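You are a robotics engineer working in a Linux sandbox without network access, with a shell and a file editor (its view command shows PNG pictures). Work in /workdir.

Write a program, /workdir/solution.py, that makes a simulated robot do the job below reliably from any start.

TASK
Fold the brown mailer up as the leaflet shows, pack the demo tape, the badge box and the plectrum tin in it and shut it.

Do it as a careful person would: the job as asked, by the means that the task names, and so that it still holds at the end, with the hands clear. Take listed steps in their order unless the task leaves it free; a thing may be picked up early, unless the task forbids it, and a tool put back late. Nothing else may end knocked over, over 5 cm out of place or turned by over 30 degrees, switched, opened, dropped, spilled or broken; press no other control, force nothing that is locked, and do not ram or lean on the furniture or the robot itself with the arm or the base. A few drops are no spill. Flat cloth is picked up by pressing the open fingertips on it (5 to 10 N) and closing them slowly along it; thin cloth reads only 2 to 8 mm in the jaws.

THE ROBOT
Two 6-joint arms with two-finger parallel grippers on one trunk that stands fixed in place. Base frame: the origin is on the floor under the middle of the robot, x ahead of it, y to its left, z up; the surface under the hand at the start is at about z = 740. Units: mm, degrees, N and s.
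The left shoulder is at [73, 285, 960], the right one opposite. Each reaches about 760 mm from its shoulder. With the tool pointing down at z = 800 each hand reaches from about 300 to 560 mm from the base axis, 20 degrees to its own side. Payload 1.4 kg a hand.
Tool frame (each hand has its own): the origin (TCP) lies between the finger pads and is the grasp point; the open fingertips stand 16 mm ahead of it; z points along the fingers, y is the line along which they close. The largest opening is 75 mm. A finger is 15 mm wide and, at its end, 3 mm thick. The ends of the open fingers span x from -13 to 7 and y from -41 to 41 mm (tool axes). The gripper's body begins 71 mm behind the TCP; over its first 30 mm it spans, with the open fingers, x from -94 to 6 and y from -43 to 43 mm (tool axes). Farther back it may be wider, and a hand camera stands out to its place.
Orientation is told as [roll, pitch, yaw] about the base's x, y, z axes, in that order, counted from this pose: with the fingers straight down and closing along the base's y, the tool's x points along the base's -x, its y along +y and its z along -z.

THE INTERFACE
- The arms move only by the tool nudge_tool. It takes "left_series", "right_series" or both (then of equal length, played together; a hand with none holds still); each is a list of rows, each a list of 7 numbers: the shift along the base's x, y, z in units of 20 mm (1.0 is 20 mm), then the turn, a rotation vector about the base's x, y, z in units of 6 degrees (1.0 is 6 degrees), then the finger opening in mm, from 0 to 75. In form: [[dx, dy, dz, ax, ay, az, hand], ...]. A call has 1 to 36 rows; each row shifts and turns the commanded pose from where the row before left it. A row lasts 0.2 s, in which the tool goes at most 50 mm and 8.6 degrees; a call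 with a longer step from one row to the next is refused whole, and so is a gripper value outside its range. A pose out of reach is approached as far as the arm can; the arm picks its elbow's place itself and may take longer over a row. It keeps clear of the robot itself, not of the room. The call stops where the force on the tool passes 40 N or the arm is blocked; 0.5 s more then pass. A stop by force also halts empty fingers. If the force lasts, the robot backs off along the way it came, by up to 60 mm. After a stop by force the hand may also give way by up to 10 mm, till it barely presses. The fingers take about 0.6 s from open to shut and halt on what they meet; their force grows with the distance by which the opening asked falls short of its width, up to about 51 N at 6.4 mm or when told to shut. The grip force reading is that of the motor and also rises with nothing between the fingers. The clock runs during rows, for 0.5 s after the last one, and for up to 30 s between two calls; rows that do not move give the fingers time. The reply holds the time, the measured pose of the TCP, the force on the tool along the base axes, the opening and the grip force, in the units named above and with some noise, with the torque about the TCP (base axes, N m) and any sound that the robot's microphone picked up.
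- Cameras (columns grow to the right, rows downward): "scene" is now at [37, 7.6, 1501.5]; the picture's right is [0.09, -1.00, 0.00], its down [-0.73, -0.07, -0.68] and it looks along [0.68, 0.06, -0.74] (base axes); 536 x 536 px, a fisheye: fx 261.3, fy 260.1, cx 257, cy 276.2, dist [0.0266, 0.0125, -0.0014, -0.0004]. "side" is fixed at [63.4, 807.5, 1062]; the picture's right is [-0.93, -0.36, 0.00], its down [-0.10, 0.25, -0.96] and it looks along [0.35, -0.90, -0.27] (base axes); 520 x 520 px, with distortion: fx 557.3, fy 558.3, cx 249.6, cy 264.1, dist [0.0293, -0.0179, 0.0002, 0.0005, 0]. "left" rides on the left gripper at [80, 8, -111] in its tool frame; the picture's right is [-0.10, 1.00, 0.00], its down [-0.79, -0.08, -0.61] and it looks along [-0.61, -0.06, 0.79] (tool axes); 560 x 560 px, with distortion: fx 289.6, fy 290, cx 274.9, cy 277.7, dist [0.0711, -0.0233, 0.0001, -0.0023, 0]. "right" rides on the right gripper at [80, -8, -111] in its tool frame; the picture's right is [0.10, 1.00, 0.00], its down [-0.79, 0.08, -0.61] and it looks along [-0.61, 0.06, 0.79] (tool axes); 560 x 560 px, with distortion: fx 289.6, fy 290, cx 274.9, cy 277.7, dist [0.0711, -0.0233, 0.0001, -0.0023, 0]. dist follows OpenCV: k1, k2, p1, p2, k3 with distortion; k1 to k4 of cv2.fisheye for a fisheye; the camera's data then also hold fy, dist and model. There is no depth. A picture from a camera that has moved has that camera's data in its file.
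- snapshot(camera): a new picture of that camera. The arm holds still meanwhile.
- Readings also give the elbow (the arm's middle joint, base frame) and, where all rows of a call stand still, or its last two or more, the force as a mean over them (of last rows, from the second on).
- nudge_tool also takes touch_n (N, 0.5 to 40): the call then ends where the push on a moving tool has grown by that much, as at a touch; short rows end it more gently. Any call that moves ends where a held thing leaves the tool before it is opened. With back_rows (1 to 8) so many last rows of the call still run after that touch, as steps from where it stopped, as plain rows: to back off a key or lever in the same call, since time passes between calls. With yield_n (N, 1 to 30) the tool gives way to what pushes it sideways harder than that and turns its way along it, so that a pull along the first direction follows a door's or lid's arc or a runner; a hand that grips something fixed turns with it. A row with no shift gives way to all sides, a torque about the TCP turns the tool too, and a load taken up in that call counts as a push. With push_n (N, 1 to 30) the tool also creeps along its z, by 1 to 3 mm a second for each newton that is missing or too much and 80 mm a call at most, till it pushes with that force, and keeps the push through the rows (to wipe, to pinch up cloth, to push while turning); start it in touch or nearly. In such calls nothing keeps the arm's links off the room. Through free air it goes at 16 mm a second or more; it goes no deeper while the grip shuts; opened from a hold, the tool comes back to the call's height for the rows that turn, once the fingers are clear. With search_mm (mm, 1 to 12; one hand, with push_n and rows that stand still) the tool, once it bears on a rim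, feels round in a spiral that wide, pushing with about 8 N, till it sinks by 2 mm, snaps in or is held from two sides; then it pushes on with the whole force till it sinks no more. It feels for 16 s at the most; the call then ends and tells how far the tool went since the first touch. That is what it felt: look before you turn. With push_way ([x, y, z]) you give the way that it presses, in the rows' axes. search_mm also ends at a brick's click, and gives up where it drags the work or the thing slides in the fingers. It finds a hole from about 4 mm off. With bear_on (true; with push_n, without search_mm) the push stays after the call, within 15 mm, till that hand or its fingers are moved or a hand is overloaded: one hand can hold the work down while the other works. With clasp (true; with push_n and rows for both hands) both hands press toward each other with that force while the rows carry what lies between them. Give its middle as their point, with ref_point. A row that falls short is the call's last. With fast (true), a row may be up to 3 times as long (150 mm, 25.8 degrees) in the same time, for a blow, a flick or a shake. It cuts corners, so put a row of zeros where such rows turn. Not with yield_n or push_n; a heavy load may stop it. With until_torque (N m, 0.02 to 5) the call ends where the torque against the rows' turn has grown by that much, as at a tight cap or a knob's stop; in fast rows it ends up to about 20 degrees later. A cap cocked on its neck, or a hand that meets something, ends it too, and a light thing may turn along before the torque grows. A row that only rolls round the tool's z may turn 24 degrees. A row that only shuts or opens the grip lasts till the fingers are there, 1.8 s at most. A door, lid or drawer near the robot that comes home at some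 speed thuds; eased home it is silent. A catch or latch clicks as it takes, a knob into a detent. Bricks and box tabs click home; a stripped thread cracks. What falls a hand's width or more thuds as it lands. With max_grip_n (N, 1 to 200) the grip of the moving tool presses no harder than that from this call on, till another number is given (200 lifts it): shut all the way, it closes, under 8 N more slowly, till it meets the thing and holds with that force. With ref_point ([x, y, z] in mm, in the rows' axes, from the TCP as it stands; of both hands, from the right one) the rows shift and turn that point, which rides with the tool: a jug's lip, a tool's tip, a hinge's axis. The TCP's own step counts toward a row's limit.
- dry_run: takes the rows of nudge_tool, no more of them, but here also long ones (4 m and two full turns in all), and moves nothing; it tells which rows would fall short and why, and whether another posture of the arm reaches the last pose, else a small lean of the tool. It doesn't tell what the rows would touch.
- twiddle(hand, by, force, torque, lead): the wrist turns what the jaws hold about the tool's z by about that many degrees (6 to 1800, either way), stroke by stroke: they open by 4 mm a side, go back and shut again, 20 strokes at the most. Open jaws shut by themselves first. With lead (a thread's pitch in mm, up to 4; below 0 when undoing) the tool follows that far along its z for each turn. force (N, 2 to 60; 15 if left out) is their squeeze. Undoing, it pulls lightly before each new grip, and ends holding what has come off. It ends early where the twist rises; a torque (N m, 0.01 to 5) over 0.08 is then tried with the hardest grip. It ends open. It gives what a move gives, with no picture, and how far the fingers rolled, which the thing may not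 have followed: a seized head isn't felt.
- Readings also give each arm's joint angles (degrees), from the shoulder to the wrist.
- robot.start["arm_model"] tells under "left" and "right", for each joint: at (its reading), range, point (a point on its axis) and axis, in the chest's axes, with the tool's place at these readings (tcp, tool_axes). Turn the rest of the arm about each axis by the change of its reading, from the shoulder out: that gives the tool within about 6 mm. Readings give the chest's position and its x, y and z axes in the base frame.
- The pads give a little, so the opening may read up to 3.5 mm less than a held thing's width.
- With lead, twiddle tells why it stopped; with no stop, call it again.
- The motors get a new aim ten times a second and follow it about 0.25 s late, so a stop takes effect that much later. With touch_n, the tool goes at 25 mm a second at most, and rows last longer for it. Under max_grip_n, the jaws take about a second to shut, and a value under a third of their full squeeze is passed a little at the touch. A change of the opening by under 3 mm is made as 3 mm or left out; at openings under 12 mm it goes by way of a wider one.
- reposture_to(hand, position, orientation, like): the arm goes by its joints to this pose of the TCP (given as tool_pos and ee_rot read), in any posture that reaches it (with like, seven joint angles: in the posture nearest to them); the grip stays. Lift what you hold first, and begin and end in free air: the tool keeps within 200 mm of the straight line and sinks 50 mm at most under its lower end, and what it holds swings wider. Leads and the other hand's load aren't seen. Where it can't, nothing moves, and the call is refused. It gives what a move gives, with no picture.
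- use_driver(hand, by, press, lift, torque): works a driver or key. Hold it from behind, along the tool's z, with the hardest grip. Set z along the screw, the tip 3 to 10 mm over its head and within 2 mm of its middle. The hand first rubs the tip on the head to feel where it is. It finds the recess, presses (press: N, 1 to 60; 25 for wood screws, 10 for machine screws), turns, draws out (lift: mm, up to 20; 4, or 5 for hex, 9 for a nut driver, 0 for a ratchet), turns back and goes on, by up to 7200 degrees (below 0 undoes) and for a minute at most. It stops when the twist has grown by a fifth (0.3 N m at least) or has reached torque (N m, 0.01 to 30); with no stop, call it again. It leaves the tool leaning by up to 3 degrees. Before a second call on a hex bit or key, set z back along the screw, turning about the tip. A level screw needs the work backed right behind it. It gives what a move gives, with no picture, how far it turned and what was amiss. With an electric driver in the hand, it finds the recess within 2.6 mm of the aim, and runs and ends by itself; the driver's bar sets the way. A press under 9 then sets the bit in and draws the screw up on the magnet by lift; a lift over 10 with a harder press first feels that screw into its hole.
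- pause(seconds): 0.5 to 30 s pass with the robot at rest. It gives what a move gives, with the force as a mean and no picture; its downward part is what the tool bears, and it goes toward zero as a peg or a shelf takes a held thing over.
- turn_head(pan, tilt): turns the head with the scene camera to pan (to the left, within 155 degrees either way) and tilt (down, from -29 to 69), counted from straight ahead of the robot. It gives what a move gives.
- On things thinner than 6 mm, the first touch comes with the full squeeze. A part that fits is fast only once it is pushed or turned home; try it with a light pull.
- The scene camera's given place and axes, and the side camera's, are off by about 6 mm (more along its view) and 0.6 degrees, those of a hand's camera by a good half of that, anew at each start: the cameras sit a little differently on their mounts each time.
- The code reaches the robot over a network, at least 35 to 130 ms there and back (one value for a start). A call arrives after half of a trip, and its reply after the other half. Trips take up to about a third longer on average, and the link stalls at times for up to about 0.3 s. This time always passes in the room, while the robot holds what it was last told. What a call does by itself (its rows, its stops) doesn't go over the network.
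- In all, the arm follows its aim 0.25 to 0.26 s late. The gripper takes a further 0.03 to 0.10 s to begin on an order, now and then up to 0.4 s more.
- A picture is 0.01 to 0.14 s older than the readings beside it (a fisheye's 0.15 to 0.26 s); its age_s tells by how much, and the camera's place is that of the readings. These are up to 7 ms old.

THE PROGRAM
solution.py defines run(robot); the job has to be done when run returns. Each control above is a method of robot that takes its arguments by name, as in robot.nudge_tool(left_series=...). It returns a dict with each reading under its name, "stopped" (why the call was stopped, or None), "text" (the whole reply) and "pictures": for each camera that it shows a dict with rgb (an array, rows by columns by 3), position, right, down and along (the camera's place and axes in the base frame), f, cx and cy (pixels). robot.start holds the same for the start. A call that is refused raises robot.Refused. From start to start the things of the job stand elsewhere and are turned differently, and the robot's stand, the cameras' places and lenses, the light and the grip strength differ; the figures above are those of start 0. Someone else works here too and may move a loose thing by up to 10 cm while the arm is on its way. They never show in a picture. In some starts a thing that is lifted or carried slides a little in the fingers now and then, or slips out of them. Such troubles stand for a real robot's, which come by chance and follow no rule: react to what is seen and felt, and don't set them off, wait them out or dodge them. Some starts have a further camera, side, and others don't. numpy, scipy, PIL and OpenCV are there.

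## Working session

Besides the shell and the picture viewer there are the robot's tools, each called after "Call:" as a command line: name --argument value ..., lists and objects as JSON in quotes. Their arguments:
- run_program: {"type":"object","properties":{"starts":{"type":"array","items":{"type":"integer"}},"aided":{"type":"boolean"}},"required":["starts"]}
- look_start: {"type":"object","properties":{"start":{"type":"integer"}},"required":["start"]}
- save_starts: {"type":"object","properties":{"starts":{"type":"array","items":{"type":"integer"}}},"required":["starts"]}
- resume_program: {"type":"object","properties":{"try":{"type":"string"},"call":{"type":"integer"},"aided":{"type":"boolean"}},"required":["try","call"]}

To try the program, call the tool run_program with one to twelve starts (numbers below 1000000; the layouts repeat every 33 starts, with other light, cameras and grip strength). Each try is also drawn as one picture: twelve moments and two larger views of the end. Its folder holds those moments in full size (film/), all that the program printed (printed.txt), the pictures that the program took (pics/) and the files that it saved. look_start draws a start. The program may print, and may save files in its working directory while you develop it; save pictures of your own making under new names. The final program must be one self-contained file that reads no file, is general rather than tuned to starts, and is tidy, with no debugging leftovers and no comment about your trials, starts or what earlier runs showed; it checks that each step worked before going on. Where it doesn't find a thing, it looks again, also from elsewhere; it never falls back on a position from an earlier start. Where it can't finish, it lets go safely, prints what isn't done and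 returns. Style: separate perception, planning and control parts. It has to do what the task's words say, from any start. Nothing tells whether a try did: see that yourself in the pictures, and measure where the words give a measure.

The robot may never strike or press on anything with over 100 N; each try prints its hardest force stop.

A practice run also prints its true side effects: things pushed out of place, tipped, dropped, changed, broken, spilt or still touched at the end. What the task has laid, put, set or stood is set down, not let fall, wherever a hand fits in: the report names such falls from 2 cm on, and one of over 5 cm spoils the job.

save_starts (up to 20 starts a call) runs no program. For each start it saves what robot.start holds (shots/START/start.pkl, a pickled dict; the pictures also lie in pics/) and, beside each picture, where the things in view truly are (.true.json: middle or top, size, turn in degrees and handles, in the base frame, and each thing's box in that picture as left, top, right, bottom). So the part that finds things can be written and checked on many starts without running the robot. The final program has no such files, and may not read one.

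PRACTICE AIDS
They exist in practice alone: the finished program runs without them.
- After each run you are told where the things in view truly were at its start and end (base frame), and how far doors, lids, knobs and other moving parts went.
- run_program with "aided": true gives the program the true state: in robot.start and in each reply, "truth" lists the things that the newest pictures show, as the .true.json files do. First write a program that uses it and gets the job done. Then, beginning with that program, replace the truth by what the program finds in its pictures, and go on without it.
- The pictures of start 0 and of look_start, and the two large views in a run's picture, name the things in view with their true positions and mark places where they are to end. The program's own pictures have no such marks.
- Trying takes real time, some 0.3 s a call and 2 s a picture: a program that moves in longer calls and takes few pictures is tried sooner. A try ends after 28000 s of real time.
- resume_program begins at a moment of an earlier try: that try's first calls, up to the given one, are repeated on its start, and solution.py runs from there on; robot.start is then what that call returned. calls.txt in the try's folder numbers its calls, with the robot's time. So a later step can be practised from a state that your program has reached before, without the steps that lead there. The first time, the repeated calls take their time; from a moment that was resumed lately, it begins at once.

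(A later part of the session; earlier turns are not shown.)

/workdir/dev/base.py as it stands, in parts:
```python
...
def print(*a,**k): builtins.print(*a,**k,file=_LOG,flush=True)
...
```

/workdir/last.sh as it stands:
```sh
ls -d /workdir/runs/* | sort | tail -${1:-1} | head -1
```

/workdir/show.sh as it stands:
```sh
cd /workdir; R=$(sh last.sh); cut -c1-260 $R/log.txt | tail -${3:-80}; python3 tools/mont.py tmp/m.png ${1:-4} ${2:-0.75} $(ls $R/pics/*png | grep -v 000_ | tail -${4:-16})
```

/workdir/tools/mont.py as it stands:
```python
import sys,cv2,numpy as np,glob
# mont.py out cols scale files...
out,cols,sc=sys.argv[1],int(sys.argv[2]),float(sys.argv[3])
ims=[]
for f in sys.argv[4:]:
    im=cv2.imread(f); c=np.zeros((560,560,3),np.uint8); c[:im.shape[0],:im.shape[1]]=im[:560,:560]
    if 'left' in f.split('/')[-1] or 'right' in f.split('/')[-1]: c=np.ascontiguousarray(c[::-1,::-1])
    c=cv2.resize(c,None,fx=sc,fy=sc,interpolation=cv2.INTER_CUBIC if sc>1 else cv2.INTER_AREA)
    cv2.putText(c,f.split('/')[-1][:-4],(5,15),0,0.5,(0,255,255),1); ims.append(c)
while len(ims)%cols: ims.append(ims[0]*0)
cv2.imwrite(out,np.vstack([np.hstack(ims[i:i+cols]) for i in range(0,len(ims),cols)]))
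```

Call:
run_program --starts '[31]' --aided true

```text
start 31: the program ran to its end; ended at 94 s after 30 calls; force stops 0; side effects: mo box is still touched; picture: runs/012_start31/film.png
truly, at the start (base frame, mm): brown mailer middle [425.0, -23.0, 741.0], turned -86.0 degrees; demo tape middle [535.0, 317.0, 775.0], turned -55.0 degrees; brown mailer inside top [429.0, -23.0, 743.0], turned -86.0 degrees; badge box middle [358.0, -341.0, 749.0], turned 90.0 degrees; plectrum tin middle [563.0, -209.0, 748.0], turned 96.0 degrees; brown mailer left front ear middle [326.0, 82.0, 741.0], turned to -0.0 degrees (shut 90.0, open 0.0); brown mailer left outer wall middle [416.0, 104.0, 741.0], turned to -0.0 degrees (shut 90.0, open 0.0); brown mailer left wall top middle [413.0, 144.0, 741.0], turned to 0.0 degrees (shut 90.0, open 0.0); brown mailer front wall middle [333.0, -30.0, 741.0], turned to -0.0 degrees (shut 90.0, open 0.0); brown mailer left inner wall middle [410.0, 183.0, 741.0], turned to 0.0 degrees (shut 90.0, open 0.0); brown mailer right front ear middle [342.0, -142.0, 741.0], turned to -0.0 degrees (shut 90.0, open 0.0); brown mailer right inner wall middle [441.0, -229.0, 741.0], turned to 0.0 degrees (shut 90.0, open 0.0); brown mailer right wall top middle [438.0, -190.0, 741.0], turned to 0.0 degrees (shut 90.0, open 0.0); brown mailer right outer wall middle [435.0, -150.0, 741.0], turned to -0.0 degrees (shut 90.0, open 0.0); brown mailer left back ear middle [508.0, 96.0, 741.0], turned to 0.0 degrees (shut 90.0, open 0.0); brown mailer back wall middle [518.0, -16.0, 741.0], turned to -0.0 degrees (shut 90.0, open 0.0)
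truly, at the end (base frame, mm): brown mailer middle [437.0, -26.0, 741.0], turned -83.0 degrees; demo tape middle [535.0, 317.0, 775.0], turned -55.0 degrees; brown mailer inside top [441.0, -25.0, 743.0], turned -83.0 degrees; badge box middle [358.0, -341.0, 749.0], turned 90.0 degrees; plectrum tin middle [563.0, -209.0, 748.0], turned 96.0 degrees; brown mailer left outer wall middle [422.0, 101.0, 741.0], turned to 0.0 degrees (shut 90.0, open 0.0); brown mailer right front ear middle [360.0, -148.0, 742.0], turned to -0.0 degrees (shut 90.0, open 0.0); brown mailer front wall middle [345.0, -37.0, 742.0], turned to 0.0 degrees (shut 90.0, open 0.0); brown mailer left wall top middle [417.0, 141.0, 741.0], turned to 0.0 degrees (shut 90.0, open 0.0); brown mailer left front ear middle [333.0, 75.0, 742.0], turned to 0.0 degrees (shut 90.0, open 0.0); brown mailer left back ear middle [515.0, 97.0, 742.0], turned to 0.0 degrees (shut 90.0, open 0.0); brown mailer right outer wall middle [453.0, -152.0, 741.0], turned to -0.0 degrees (shut 90.0, open 0.0); brown mailer back wall middle [530.0, -14.0, 741.0], turned to 0.0 degrees (shut 90.0, open 0.0); brown mailer left inner wall middle [413.0, 180.0, 741.0], turned to -0.0 degrees (shut 90.0, open 0.0); brown mailer right wall top middle [458.0, -192.0, 741.0], turned to 0.0 degrees (shut 90.0, open 0.0); brown mailer right inner wall middle [462.0, -231.0, 741.0], turned to -0.0 degrees (shut 90.0, open 0.0)
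truly, parts that move: brown mailer left front ear turns from 90 (shut) to 0 (open) degrees: -0 at the start, -0 to -0 on the way, 0 at the end; brown mailer left outer wall turns from 90 (shut) to 0 (open) degrees: -0 at the start, -0 to -0 on the way, 0 at the end; brown mailer left wall top turns from 90 (shut) to 0 (open) degrees: 0 at the start, 0 to 0 on the way, 0 at the end; brown mailer front wall turns from 90 (shut) to 0 (open) degrees: -0 at the start, -0 to 0.1 on the way, 0 at the end; brown mailer left inner wall turns from 90 (shut) to 0 (open) degrees: 0 at the start, 0 to 0 on the way, -0 at the end; brown mailer right front ear turns from 90 (shut) to 0 (open) degrees: -0 at the start, -0 to -0 on the way, -0 at the end; brown mailer right inner wall turns from 90 (shut) to 0 (open) degrees: 0 at the start, 0 to 0 on the way, -0 at the end; brown mailer right wall top turns from 90 (shut) to 0 (open) degrees: 0 at the start, 0 to 0 on the way, 0 at the end
```

```bash
sh /workdir/show.sh 3 0.6 80 8
```

```text
1 l [419.9  53.8 774.4] F [ 0.4 -0.8 -0.7] e [ 1.4 -2.1  6.3] ([425, -23, 741], -86, 0)  
2 l [422.6  50.4 761.2] F [-4.   4.5 14.5] e [ 4.1 -5.5 28.1] ([428, -26, 741], -86, 0)  
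3 r [327.3 -98.6 782.3] F [-0.4 -0.1  0.7] e [1.8 1.5 3.9] ([428, -26, 741], -86, 0)  
4 r [325.5 -99.6 765.5] F [ 0.9 -1.4  1. ] e [ 0.   0.5 27.1] ([428, -26, 741], -86, 0) stopped in row 12 (right hand): the force on the tool change 
   5 right ([428, -26, 741], -86, 0)
6 r [ 357.1 -101.6  797.8] F [-0.4 -1.  -1.2] e [-4.7 -4.  -7.2] ([437, -25, 741], -83, 0)  
   7 right ([437, -25, 741], -83, 0)
8 r [ 363.6 -101.2  805.4] F [-0.5  0.8 -0.5] e [-4.4 -4.  -7. ] ([437, -25, 741], -83, 0)  
9 r [379.6 -97.3 817. ] F [-0.9 -0.3  0.7] e [-1.3 -1.   2.5] ([437, -25, 741], -83, 0)  
10 r [392.9 -96.9 816.8] F [-1.6  0.1 -0.2] e [-0.5 -1.5  1.1] ([437, -25, 741], -83, 0)  
11 r [ 348.5 -100.4  776.2] F [ 0.9 -0.1  0.7] e [ 0.7 -1.8  0.3] ([437, -25, 741], -83, 0)  
   rest ([437, -25, 741], -83, 0) [423.5, 49.3, 763.5]
   rest ([437, -26, 741], -83, 0) [423.5, 49.3, 763.5]
12 r [414.8 -94.  823. ] F [-1.2 -1.6 -0.2] e [-1.5 -0.2  3.3] ([437, -26, 741], -83, 0)  
   13 right ([437, -26, 741], -83, 0)
14 r [ 357.6 -100.2  787.7] F [1.1 0.1 0. ] e [ 0.5 -2.3 -1. ] ([437, -26, 741], -83, 0)  
   rest ([437, -26, 741], -83, 0) [423.5, 49.3, 763.5]
   rest ([437, -26, 741], -83, 0) [423.5, 49.3, 763.5]
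15 r [436.1 -93.7 813.6] F [-1.  -0.2 -0.4] e [-2.2 -1.5  3. ] ([437, -26, 741], -83, 0)  
   16 right ([437, -26, 741], -83, 0)
17 r [ 356.4 -100.7  787.6] F [0.8 0.2 1. ] e [-0.7 -2.8 -1.1] ([437, -26, 741], -83, 0)  
   rest ([437, -26, 741], -83, 0) [423.5, 49.3, 763.5]
   rest ([437, -26, 741], -83, 0) [423.5, 49.3, 763.5]
18 r [450.9 -93.3 796.3] F [-1.4 -1.5  0.5] e [-3.4 -2.2  3.3] ([437, -26, 741], -83, 0)  
   19 right ([437, -26, 741], -83, 0)
20 r [ 356.2 -100.   786.6] F [ 0.9  0.7 -0.9] e [-0.9 -2.1 -2.1] ([437, -26, 741], -83, 0)  
   rest ([437, -26, 741], -83, 0) [423.5, 49.3, 763.5]
   rest ([437, -26, 741], -83, 0) [423.5, 49.3, 763.5]
   rest ([437, -26, 741], -83, 0)
   21 side ([437, -26, 741], -83, 0)
```

View /workdir/tmp/m.png

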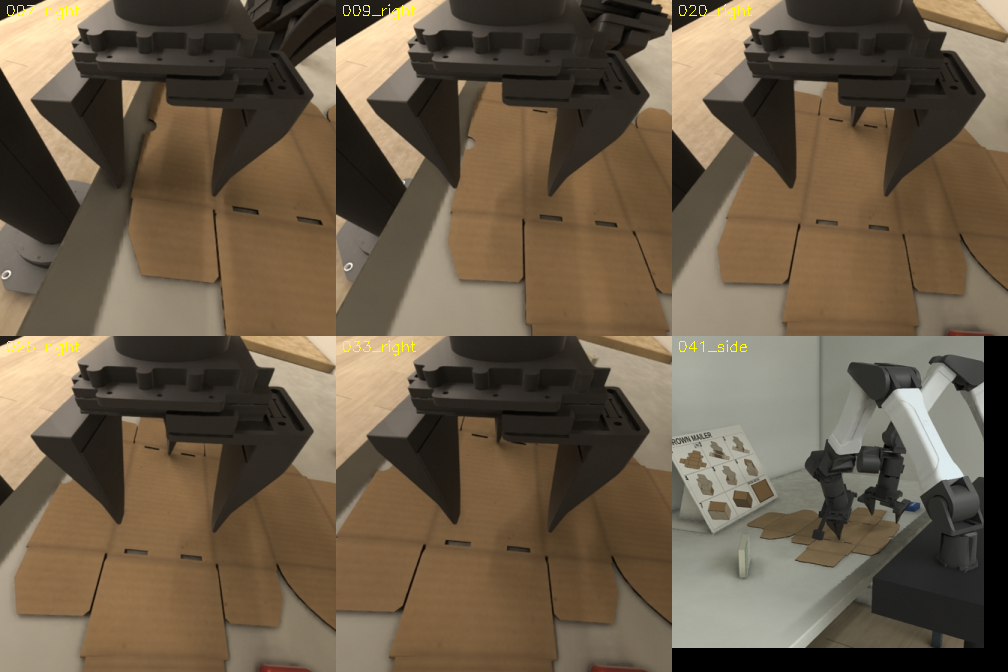

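```bash
cd /workdir; ls; ls dev tools runs; cat dev/base.py; cat dev/e1.py; cat dev/flat.py; cat dev/kin_.py; cat dev/cam.py; cat show.sh mk.sh
```

```text
dev
last.sh
mk.sh
pics
runs
shots
show.sh
solution.py
start0
tmp
tools
dev:
base.py
cam.py
e1.py
e2.py
flat.py
kin.py
kin_.py

runs:
003_start0
004_start0
005_start24
006_start31
007_start31
008_start31
009_start31
010_start21
010_start31
011_start31
012_start31

tools:
common.py
kin0.py
mont.py
summ.py
import pickle,builtins
_LOG=open('log.txt','w')
def print(*a,**k): builtins.print(*a,**k,file=_LOG,flush=True)
np.set_printoptions(precision=1,suppress=True,linewidth=200)
def pose(r,h):
    return np.array(r[h+'_tool_pos']), Rot.from_euler('xyz',r[h+'_ee_rot'],degrees=True).as_matrix()@R0
class Bot:
    def __init__(s,robot):
        s.robot=robot; s.r=robot.start; s.w={h:s.r[h+'_width'] for h in SG}; s.n=0; s.log=[]
        s.cmd={h:s.pose(h) for h in SG}; s.T={}; s.note(s.r)
    def note(s,r):
        for t in r.get('truth',[]): s.T[t['name'].replace('brown mailer ','')]=t
    def pose(s,h): return pose(s.r,h)
    def path(s,verbose=True,step=30,ang=7,hold=0,**kw):
        rows={}
        for h in SG:
            if h in kw:
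                way=kw.pop(h); p0,Rr=s.cmd[h]; out=[]
                for wp in way:
                    p,R=np.array(wp[0],float),wp[1]
                    if len(wp)>2: s.w[h]=wp[2]
                    rv=np.degrees(Rot.from_matrix(R@Rr.T).as_rotvec()); d=p-p0
                    n=int(max(np.linalg.norm(d)/step,np.linalg.norm(rv)/ang))+1
                    out+=[[*(d/20/n),*(rv/6/n),s.w[h]]]*n
                    p0,Rr=p,R
                rows[h]=out; s.cmd[h]=(p0,Rr)
        n=max(map(len,rows.values()))+hold
        for h in rows: rows[h]+=[[0]*6+[s.w[h]]]*(n-len(rows[h]))
        for i in range(0,n,36):
            s.r=s.robot.nudge_tool(**{h+'_series':[[float(x) for x in r] for r in rows[h][i:i+36]] for h in rows},**kw); s.n+=1
            if s.r['stopped']: break
        if verbose:
            for h in rows:
                p,R=s.pose(h)
                print(s.n,h[0],p,'F',np.array(s.r[h+'_force']),'e',(p-s.cmd[h][0]),tr(s.r),(s.r['stopped'] or '')[:60],[l[-110:] for l in s.r['text'].split('\n') if ':' not in l or 'reach' in l or 'sound' in l or 'heard' in l] or '')
        s.note(s.r)
        if s.r['stopped']:
            for h in rows: s.cmd[h]=s.pose(h)
        return s.r
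    def snap(s,cam):
        r=s.robot.snapshot(camera=cam); s.n+=1; s.last=r; s.note(r)
        s.log.append((s.r,r))
        print('  ',s.n,cam,tr(r))
        return r
    def save(s,name='log.pkl'):
        pickle.dump(s.log,open(name,'wb'))
def aim(h,p,tilt=0,roll=0):
    a=np.degrees(np.arctan2(p[1]-300*SG[h],p[0]-60))
    return (p,Rz(a)@Ry(-tilt)@R0@Rz(roll))

def tr(r):
    return ' '.join([''.join(w[0] for w in t['name'][13:].split())+'=%.0f'%t['now'] for t in r.get('truth',[]) if abs(t.get('now',0))>0.5]+[str((t['centre'],t['yaw'],t['tilt'])).replace('.0','') for t in r.get('truth',[]) if t['name']=='brown mailer'])
def run(robot):
    b=Bot(robot)
    m=b.T['brown mailer']; B=Rz(m['yaw']); o=np.array([*m['centre'][:2],740.])
    W=lambda x,y,z: o+B@[x,y,z]
    RL=Rz(-80)@Ry(-35)@R0
    def at(p,R,t=[0,0,16]): return (p-R@t,R)
    b.path(left=[(*at(W(-70,0,60),RL),0),at(W(-70,0,15),RL)])
    b.path(left=[at(W(-70,0,-20),RL)],hold=3,step=4)
    tip=np.array([0,-37.5,16.])
    def rel(dy,dz,**k): p,R=b.cmd['right']; b.path(right=[(p+B@[0,dy,dz],R)],**k)
    RR=Rz(m['yaw']+180)@Rx(12)@R0
    if (RR@tip)[0]>0: tip[1]*=-1; RR=Rz(m['yaw']+180)@Rx(-12)@R0
    if (RR@[0,0,1])[0]<0: RR=Rz(m['yaw']+180)@Rx(-12)@R0
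    X=70
    b.path(right=[(*at(W(X,-138,60),RR,tip),75),at(W(X,-138,15),RR,tip)],step=15)
    r=b.path(right=[at(W(X,-138,-25),RR,tip)],step=2,touch_n=3)
    p,R=b.cmd['right']; z0=(p+R@tip)[2]-740
    b.snap('right')
    A=lambda y,z: at(W(X,y,z+z0),RR,tip)
    def arc(a,r,dz=0): a=np.radians(a); return A(-56.5-r*np.cos(a),dz+r*np.sin(a))
    b.path(right=[A(-130,-1),A(-108,0),A(-108,10),arc(20,55,8),arc(35,55,8)],step=8,hold=1)
    b.snap('right')
    def rest():
        for t in (1,4): b.r=robot.pause(seconds=t); print('   rest',tr(b.r), b.r['left_tool_pos'])
    b.path(right=[arc(45,55,8)],hold=1,step=8)
    b.path(right=[arc(60,52,4)],hold=1,step=8)
    b.path(right=[arc(75,52,0)],hold=1,step=8)
    b.path(right=[arc(60,52,0),arc(30,52,0),arc(10,60,0)],hold=1,step=10); rest()
    for top in [100,125,150]:
        b.path(right=[arc(a,55,0) for a in range(25,top+1,25)],hold=2,step=10); 
        b.snap('right')
        b.path(right=[arc(a,55,0) for a in range(top,24,-25)],hold=2,step=10); rest()
    b.r=robot.pause(seconds=25); print('   rest',tr(b.r))
    b.snap('side')
    b.save()
from scipy.optimize import least_squares
HALF=[(0,-119.7),(6.7,-122.6),(9.5,-129.5),(86.3,-129.5),(87.5,-128),(114.3,-125.8),(139.5,-112),(139.5,-64.3),(135.8,-60.3),(88,-60.3),(88,-58),(164,-58),(164.5,-54.2),(242.5,-51),(242.5,-41),(244.5,-38.5),(244.5,-21),(242.5,-19),(242.5,19),(244.5,21),(244.5,38.5),(242.5,41),(242.5,51),(164.5,54.2),(164,58),(88,58),(88,60.3),(135.8,60.3),(139.5,64.3),(139.5,112),(114.3,126),(87.5,128.5),(86,130.5),(79,131),(79,133.8),(90,135.5),(100,139),(111,146),(122.5,155.8),(133.8,168.8),(142.6,180.5),(142.6,212),(81.3,232.5),(80.5,240),(75.2,240.5),(75,282.5),(70,297),(60,303),(52,304.2),(0,304.2)]
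POLY=np.array(HALF+[(-x,y) for x,y in HALF[::-1]][1:-1],float)
def _samples():
    pts=[];nrm=[]
    for a,b in zip(POLY,np.roll(POLY,-1,0)):
        L=np.linalg.norm(b-a)
        if L<9: continue
        for t in np.arange(3,L-2,4):
            p=a+(b-a)*t/L
            if 85<abs(p[0])<142 and 54<abs(p[1])<61: continue
            if abs(p[0])<100 and 125<p[1]<140: continue
            pts.append(p); d=(b-a)/L; nrm.append([d[1],-d[0]])
    return np.array(pts),np.array(nrm)
PTS,NRM=_samples()
def fitcam(c,B,o,keep=None,ranges=(25,20,12,6,3,3)):
    pts,nrm=(PTS,NRM) if keep is None else (PTS[keep(PTS)],NRM[keep(PTS)])
    im=cv2.GaussianBlur(c.rgb.astype(np.float32),(0,0),0.6)
    br=(im[...,0]-im[...,2])/(im.sum(-1)+60); lum=im.mean(-1)
    dark=0.5*np.percentile(lum,80)
    p0,Rr=c.p.copy(),c.R.copy()
    x=np.zeros(6)
    def setp(x): c.p=p0+x[:3]; c.R=Rot.from_rotvec(x[3:]/57.3).as_matrix()@Rr
    W=lambda q,z=0: np.concatenate([q,np.zeros(q.shape[:-1]+(1,))+z],-1)@B.T+o
    for rng in ranges:
        uv0=c.project(W(pts)); n=c.project(W(pts+nrm[:,::-1]*[1,-1]))-uv0; n=n[:,::-1]*[1,-1]; n/=np.linalg.norm(n,axis=1)[:,None]+1e-9
        n*=np.sign((n*(c.project(W(pts+nrm))-uv0)).sum(1))[:,None]
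        t=np.arange(-rng-4,rng+4.1,0.5)
        uv=(uv0[:,None]+n[:,None]*t[None,:,None]).astype(np.float32)
        v=cv2.remap(br,uv[...,0],uv[...,1],1); l=cv2.remap(lum,uv[...,0],uv[...,1],1)
        g=v[:,:-4]-v[:,4:]; g=np.where((l[:,:-4]>dark)&(np.roll(l,-12,1)[:,:-4]>dark),g,0); k=g.argmax(1); i=np.arange(len(k))
        ok=(g.max(1)>0.015)&(uv.min((1,2))>2)&(uv.max((1,2))<558)
        kk=np.clip(k,1,g.shape[1]-2); a,b_,d=g[i,kk-1],g[i,kk],g[i,kk+1]; sub=np.clip((a-d)/(2*(a-2*b_+d)-1e-9),-.5,.5)
        e=(uv[i,k+2]+n*sub[:,None]*.5)[ok]
        def res(x):
            setp(x)
            return np.r_[((c.project(W(pts[ok]))-e)*n[ok]).sum(1),x[:3]/10,x[3:]/5]
        r=least_squares(res,x,loss='cauchy',f_scale=max(rng/8,.5)); x=r.x; setp(x)
    g=abs(r.fun[:-6])<1.2; c.obs=(pts[ok][g],n[ok][g],e[g])
    return x,int((abs(r.fun[:-6])<1).sum()),int(ok.sum())
def truepose(b,h,B,o,keep=None):
    r=b.snap(h); c=Cam(r['pictures'][h]); p0,R0_=c.p.copy(),c.R.copy()
    x,n,m=fitcam(c,B,o+[0,0,2.7],keep)
    p,R=b.pose(h); D=c.R@R0_.T
    return c.p+D@(p-p0),D@R,n,m
import numpy as np
from scipy.spatial.transform import Rotation as Rot
R0=np.diag([-1.,1,-1])
def Rx(a): return Rot.from_euler('x',a,degrees=True).as_matrix()
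def Ry(a): return Rot.from_euler('y',a,degrees=True).as_matrix()
def Rz(a): return Rot.from_euler('z',a,degrees=True).as_matrix()
SG={'left':1,'right':-1}
LIM=np.array([[-148,173],[-88,118],[2,175],[-88,88],[2,178],[-118,118]],float)
def fk(h,q,all=False):
    s=SG[h]
    R=Rz(-s*q[0]); p=np.array([60,300*s,960.])+R@[20,0,0]; P=[p]
    R=R@Ry(q[1]); p=p+R@[0,0,264]; P.append(p)
    R=R@Ry(q[2]); p=p+R@[-60,0,245]; P.append(p)
    R=R@Ry(q[3]); p=p+R@[0,0,74]; P.append(p)
    R=R@Rx(-s*q[4])@Ry(q[5])@Rx(90*s)
    p=p+R@[44,0,166.3]
    return (p,R,P) if all else (p,R)
def ik(h,p,R):
    s=SG[h]
    W=p-R@[44,0,166.3]
    d=W[:2]-[60,300*s]; a=np.degrees(np.arctan2(d[1],d[0])); r=np.hypot(*d)-20
    L=Rz(-a)@R; z=L[:,2]
    pitch=np.degrees(np.arctan2(z[0],z[2]))%360
    q5=np.degrees(np.arctan2(np.hypot(z[0],z[2]),-s*z[1]))
    M=(Ry(pitch)@Rx(-s*q5)).T@L@Rx(-90*s)
    q6=np.degrees(np.arctan2(M[0,2],M[0,0]))
    x=r-74*np.sin(np.radians(pitch)); y=W[2]-960-74*np.cos(np.radians(pitch))
    l1=264;l2=np.hypot(60,245); c=(x*x+y*y-l1*l1-l2*l2)/(2*l1*l2)
    if abs(c)>1: return None
    e=np.arccos(c)
    q2=np.degrees(np.arctan2(x,y)-np.arctan2(l2*np.sin(e),l1+l2*np.cos(e)))
    q3=np.degrees(e+np.arctan2(60,245))
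    return np.array([-s*a,q2,q3,pitch-q2-q3,q5,q6])
def margin(h,p,R):
    q=ik(h,np.array(p,float),R)
    if q is None: return -99
    return min((q-LIM[:,0]).min(),(LIM[:,1]-q).min(), q[2]-14)
import cv2
class Cam:
    def __init__(s,pic):
        s.rgb=pic['rgb']; s.p=np.array(pic['position'],float)
        M=np.array([pic['right'],pic['down'],pic['along']],float).T
        u,_,v=np.linalg.svd(M); s.R=u@v
        s.f=np.array([pic['f'],pic.get('fy',pic['f'])]); s.c=np.array([pic['cx'],pic['cy']])
        s.d=np.array(pic.get('dist',np.zeros(5)),float); s.fish=pic.get('model')=='fisheye'
    def project(s,P):
        X=(np.asarray(P,float)-s.p)@s.R
        z=X[...,2]
        if s.fish:
            r=np.hypot(X[...,0],X[...,1])+1e-9; t=np.arctan2(r,z); t2=t*t; k=s.d
            m=t*(1+t2*(k[0]+t2*(k[1]+t2*(k[2]+t2*k[3]))))/r
            uv=X[...,:2]*m[...,None]
        else:
            zz=np.maximum(z,1e-3); x=X[...,0]/zz; y=X[...,1]/zz; r2=x*x+y*y; k=s.d
            bad=(r2>2.6)|(z<1); r2=np.minimum(r2,2.6)
            m=1+r2*(k[0]+r2*(k[1]+r2*k[4]))
            uv=np.stack([x*m+2*k[2]*x*y+k[3]*(r2+2*x*x),y*m+k[2]*(r2+2*y*y)+2*k[3]*x*y],-1)
            uv[bad]=-9
        return uv*s.f+s.c
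    def ray(s,uv):
        uv=np.asarray(uv,float).reshape(-1,1,2); K=np.array([[s.f[0],0,s.c[0]],[0,s.f[1],s.c[1]],[0,0,1]])
        n=(cv2.fisheye.undistortPoints(uv,K,s.d[:4]) if s.fish else cv2.undistortPoints(uv,K,s.d)).reshape(-1,2)
        d=np.c_[n,np.ones(len(n))]@s.R.T
        return d/np.linalg.norm(d,axis=1)[:,None]
    def onplane(s,uv,z):
        d=s.ray(uv); return s.p+d*((z-s.p[2])/d[:,2])[:,None]
    def sample(s,P,img=None):
        uv=s.project(P).astype(np.float32)
        return cv2.remap(s.rgb if img is None else img,uv[...,0],uv[...,1],cv2.INTER_CUBIC)
cd /workdir; R=$(sh last.sh); cut -c1-260 $R/log.txt | tail -${3:-80}; python3 tools/mont.py tmp/m.png ${1:-4} ${2:-0.75} $(ls $R/pics/*png | grep -v 000_ | tail -${4:-16})
cd /workdir; cat dev/kin_.py dev/cam.py dev/base.py "$@" > solution.py
```

View /workdir/start0/pics/000_scene.png

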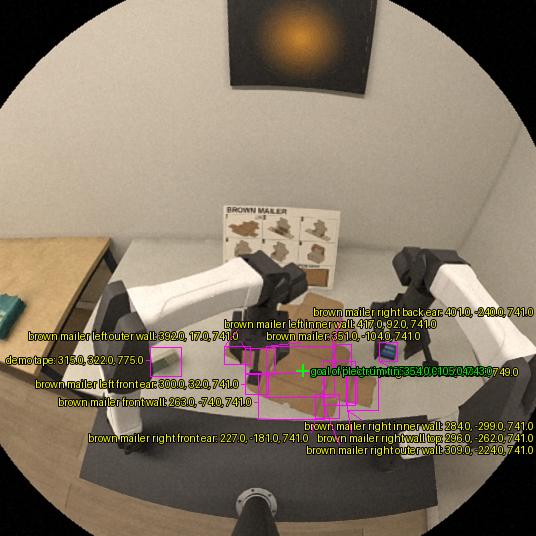

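```bash
cd /workdir; ls tmp pics; cat runs/012_start31/log.txt | cut -c1-250; ls runs/012_start31 runs/012_start31/film; python3 -c "
import json
d=json.load(open('shots/31/pics/000_scene.true.json'))
print(json.dumps(d)[:6000])"
```

```text
pics:

tmp:
a.py
m.png
m2.png
m3.png
1 l [419.9  53.8 774.4] F [ 0.4 -0.8 -0.7] e [ 1.4 -2.1  6.3] ([425, -23, 741], -86, 0)  
2 l [422.6  50.4 761.2] F [-4.   4.5 14.5] e [ 4.1 -5.5 28.1] ([428, -26, 741], -86, 0)  
3 r [327.3 -98.6 782.3] F [-0.4 -0.1  0.7] e [1.8 1.5 3.9] ([428, -26, 741], -86, 0)  
4 r [325.5 -99.6 765.5] F [ 0.9 -1.4  1. ] e [ 0.   0.5 27.1] ([428, -26, 741], -86, 0) stopped in row 12 (right hand): the force on the tool change 
   5 right ([428, -26, 741], -86, 0)
6 r [ 357.1 -101.6  797.8] F [-0.4 -1.  -1.2] e [-4.7 -4.  -7.2] ([437, -25, 741], -83, 0)  
   7 right ([437, -25, 741], -83, 0)
8 r [ 363.6 -101.2  805.4] F [-0.5  0.8 -0.5] e [-4.4 -4.  -7. ] ([437, -25, 741], -83, 0)  
9 r [379.6 -97.3 817. ] F [-0.9 -0.3  0.7] e [-1.3 -1.   2.5] ([437, -25, 741], -83, 0)  
10 r [392.9 -96.9 816.8] F [-1.6  0.1 -0.2] e [-0.5 -1.5  1.1] ([437, -25, 741], -83, 0)  
11 r [ 348.5 -100.4  776.2] F [ 0.9 -0.1  0.7] e [ 0.7 -1.8  0.3] ([437, -25, 741], -83, 0)  
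   rest ([437, -25, 741], -83, 0) [423.5, 49.3, 763.5]
   rest ([437, -26, 741], -83, 0) [423.5, 49.3, 763.5]
12 r [414.8 -94.  823. ] F [-1.2 -1.6 -0.2] e [-1.5 -0.2  3.3] ([437, -26, 741], -83, 0)  
   13 right ([437, -26, 741], -83, 0)
14 r [ 357.6 -100.2  787.7] F [1.1 0.1 0. ] e [ 0.5 -2.3 -1. ] ([437, -26, 741], -83, 0)  
   rest ([437, -26, 741], -83, 0) [423.5, 49.3, 763.5]
   rest ([437, -26, 741], -83, 0) [423.5, 49.3, 763.5]
15 r [436.1 -93.7 813.6] F [-1.  -0.2 -0.4] e [-2.2 -1.5  3. ] ([437, -26, 741], -83, 0)  
   16 right ([437, -26, 741], -83, 0)
17 r [ 356.4 -100.7  787.6] F [0.8 0.2 1. ] e [-0.7 -2.8 -1.1] ([437, -26, 741], -83, 0)  
   rest ([437, -26, 741], -83, 0) [423.5, 49.3, 763.5]
   rest ([437, -26, 741], -83, 0) [423.5, 49.3, 763.5]
18 r [450.9 -93.3 796.3] F [-1.4 -1.5  0.5] e [-3.4 -2.2  3.3] ([437, -26, 741], -83, 0)  
   19 right ([437, -26, 741], -83, 0)
20 r [ 356.2 -100.   786.6] F [ 0.9  0.7 -0.9] e [-0.9 -2.1 -2.1] ([437, -26, 741], -83, 0)  
   rest ([437, -26, 741], -83, 0) [423.5, 49.3, 763.5]
   rest ([437, -26, 741], -83, 0) [423.5, 49.3, 763.5]
   rest ([437, -26, 741], -83, 0)
   21 side ([437, -26, 741], -83, 0)
runs/012_start31:
calls.txt
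film
film.png
log.pkl
log.txt
pics
printed.txt
solution.py

runs/012_start31/film:
00_0s.png
01_7s.png
02_14s.png
03_19s.png
04_24s.png
05_32s.png
06_48s.png
07_54s.png
08_63s.png
09_69s.png
10_94s.png
11_94s.png
{"time_s": 0.0, "things": [{"name": "brown mailer", "centre": [425.0, -23.0, 741.0], "size": [181.0, 113.0, 3.0], "yaw": -86.0, "tilt": 0, "foot_top_z": [740.0, 743.0], "box": [175, 221, 236, 275]}, {"name": "demo tape", "centre": [535.0, 317.0, 775.0], "size": [110.0, 17.0, 70.0], "yaw": -55.0, "tilt": 0, "foot_top_z": [740.0, 810.0], "box": [83, 239, 113, 275]}, {"name": "brown mailer inside", "top": [429.0, -23.0, 743.0], "size": [137.0, 86.0], "yaw": -86.0}, {"name": "badge box", "centre": [358.0, -341.0, 749.0], "size": [58.0, 50.0, 18.0], "yaw": 90.0, "tilt": 0, "foot_top_z": [740.0, 758.0], "box": [289, 214, 312, 235]}, {"name": "plectrum tin", "centre": [563.0, -209.0, 748.0], "size": [62.0, 42.0, 17.0], "yaw": 96.0, "tilt": 0, "foot_top_z": [740.0, 757.0], "box": [228, 186, 249, 202]}, {"name": "brown mailer left front ear", "centre": [326.0, 82.0, 741.0], "handles": [[328.0, 102.0, 741.0]], "moves": "turns", "axis": [1.0, 0.07, 0.0], "pivot": [325.0, 57.0, 741.0], "now": -0.0, "shut_open": [90.0, 0.0], "box": [171, 275, 194, 297]}, {"name": "brown mailer left outer wall", "centre": [416.0, 104.0, 741.0], "moves": "turns", "axis": [1.0, 0.07, 0.0], "pivot": [419.0, 67.0, 741.0], "now": -0.0, "shut_open": [90.0, 0.0], "box": [151, 247, 184, 286]}, {"name": "brown mailer left wall top", "centre": [413.0, 144.0, 741.0], "moves": "turns", "axis": [1.0, 0.07, 0.0], "pivot": [413.0, 140.0, 741.0], "now": 0.0, "shut_open": [90.0, 0.0], "box": [150, 258, 163, 286]}, {"name": "brown mailer front wall", "centre": [333.0, -30.0, 741.0], "moves": "turns", "axis": [-0.07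, 1.0, 0.0], "pivot": [369.0, -27.0, 741.0], "now": -0.0, "shut_open": [90.0, 0.0], "box": [185, 248, 246, 294]}, {"name": "brown mailer left inner wall", "centre": [410.0, 183.0, 741.0], "handles": [[408.0, 211.0, 741.0]], "moves": "turns", "axis": [1.0, 0.07, 0.0], "pivot": [413.0, 147.0, 741.0], "now": 0.0, "shut_open": [90.0, 0.0], "box": [132, 258, 161, 295]}, {"name": "brown mailer right front ear", "centre": [342.0, -142.0, 741.0], "handles": [[348.0, -161.0, 741.0]], "moves": "turns", "axis": [-1.0, -0.07, 0.0], "pivot": [338.0, -117.0, 741.0], "now": -0.0, "shut_open": [90.0, 0.0], "box": [236, 242, 258, 265]}, {"name": "brown mailer right inner wall", "centre": [441.0, -229.0, 741.0], "handles": [[443.0, -258.0, 741.0]], "moves": "turns", "axis": [-1.0, -0.07, 0.0], "pivot": [438.0, -193.0, 741.0], "now": 0.0, "shut_open": [90.0, 0.0], "box": [241, 206, 276, 235]}, {"name": "brown mailer right wall top", "centre": [438.0, -190.0, 741.0], "moves": "turns", "axis": [-1.0, -0.07, 0.0], "pivot": [437.0, -187.0, 741.0], "now": 0.0, "shut_open": [90.0, 0.0], "box": [240, 213, 257, 237]}, {"name": "brown mailer right outer wall", "centre": [435.0, -150.0, 741.0], "moves": "turns", "axis": [-1.0, -0.07, 0.0], "pivot": [432.0, -114.0, 741.0], "now": -0.0, "shut_open": [90.0, 0.0], "box": [220, 211, 257, 248]}, {"name": "brown mailer left back ear", "centre": [508.0, 96.0, 741.0], "handles": [[503.0, 115.0, 741.0]], "moves": "turns", "axis": [1.0, 0.07, 0.0], "pivot": [512.0, 71.0, 741.0], "now": 0.0, "shut_open": [90.0, 0.0], "box": [153, 231, 170, 253]}, {"name": "brown mailer back wall", "centre": [518.0, -16.0, 741.0], "moves": "turns", "axis": [0.07, -1.0, 0.0], "pivot": [482.0, -19.0, 741.0], "now": -0.0, "shut_open": [90.0, 0.0], "box": [172, 207, 219, 244]}]}
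```

```bash
cd /workdir; cat runs/012_start31/calls.txt | head -30; cat runs/012_start31/printed.txt | head; python3 tools/mont.py tmp/m.png 3 1 runs/012_start31/film/0[2-7]*.png; ls runs/*/pics | head -80
```

```text
1 3.6 s nudge_tool
2 6.5 s nudge_tool
3 10.7 s nudge_tool
4 13.6 s nudge_tool
5 13.7 s snapshot
6 16.8 s nudge_tool
7 16.9 s snapshot
8 18.0 s nudge_tool
9 19.2 s nudge_tool
10 20.3 s nudge_tool
11 22.7 s nudge_tool
12 24.2 s pause
13 28.7 s pause
14 31.9 s nudge_tool
15 31.9 s snapshot
16 34.9 s nudge_tool
17 36.4 s pause
18 41.0 s pause
19 44.5 s nudge_tool
20 44.6 s snapshot
21 48.1 s nudge_tool
22 49.7 s pause
23 54.2 s pause
24 58.4 s nudge_tool
25 58.4 s snapshot
26 62.6 s nudge_tool
27 64.1 s pause
28 68.7 s pause
29 94.2 s pause
30 94.3 s snapshot
runs/003_start0/pics:
000_left.json
000_left.png
000_right.json
000_right.png
000_scene.json
000_scene.png
000_side.json
000_side.png
003_left.json
003_left.png
005_left.json
005_left.png
008_left.json
008_left.png
010_scene.json
010_scene.png
011_side.json
011_side.png

runs/004_start0/pics:
000_left.json
000_left.png
000_right.json
000_right.png
000_scene.json
000_scene.png
000_side.json
000_side.png
002_right.json
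002_right.png
004_right.json
004_right.png
007_right.json
007_right.png
010_right.json
010_right.png
013_right.json
013_right.png
015_right.json
015_right.png
017_right.json
017_right.png
026_left.json
026_left.png
028_left.json
028_left.png
030_side.json
030_side.png
033_side.json
033_side.png
034_left.json
034_left.png
036_side.json
036_side.png
038_side.json
038_side.png

runs/005_start24/pics:
000_left.json
000_left.png
000_right.json
000_right.png
000_scene.json
000_scene.png
000_side.json
000_side.png
003_right.json
003_right.png
011_right.json
011_right.png
016_right.json
016_right.png
019_right.json
019_right.png
021_right.json
021_right.png
023_right.json
023_right.png
026_right.json
```

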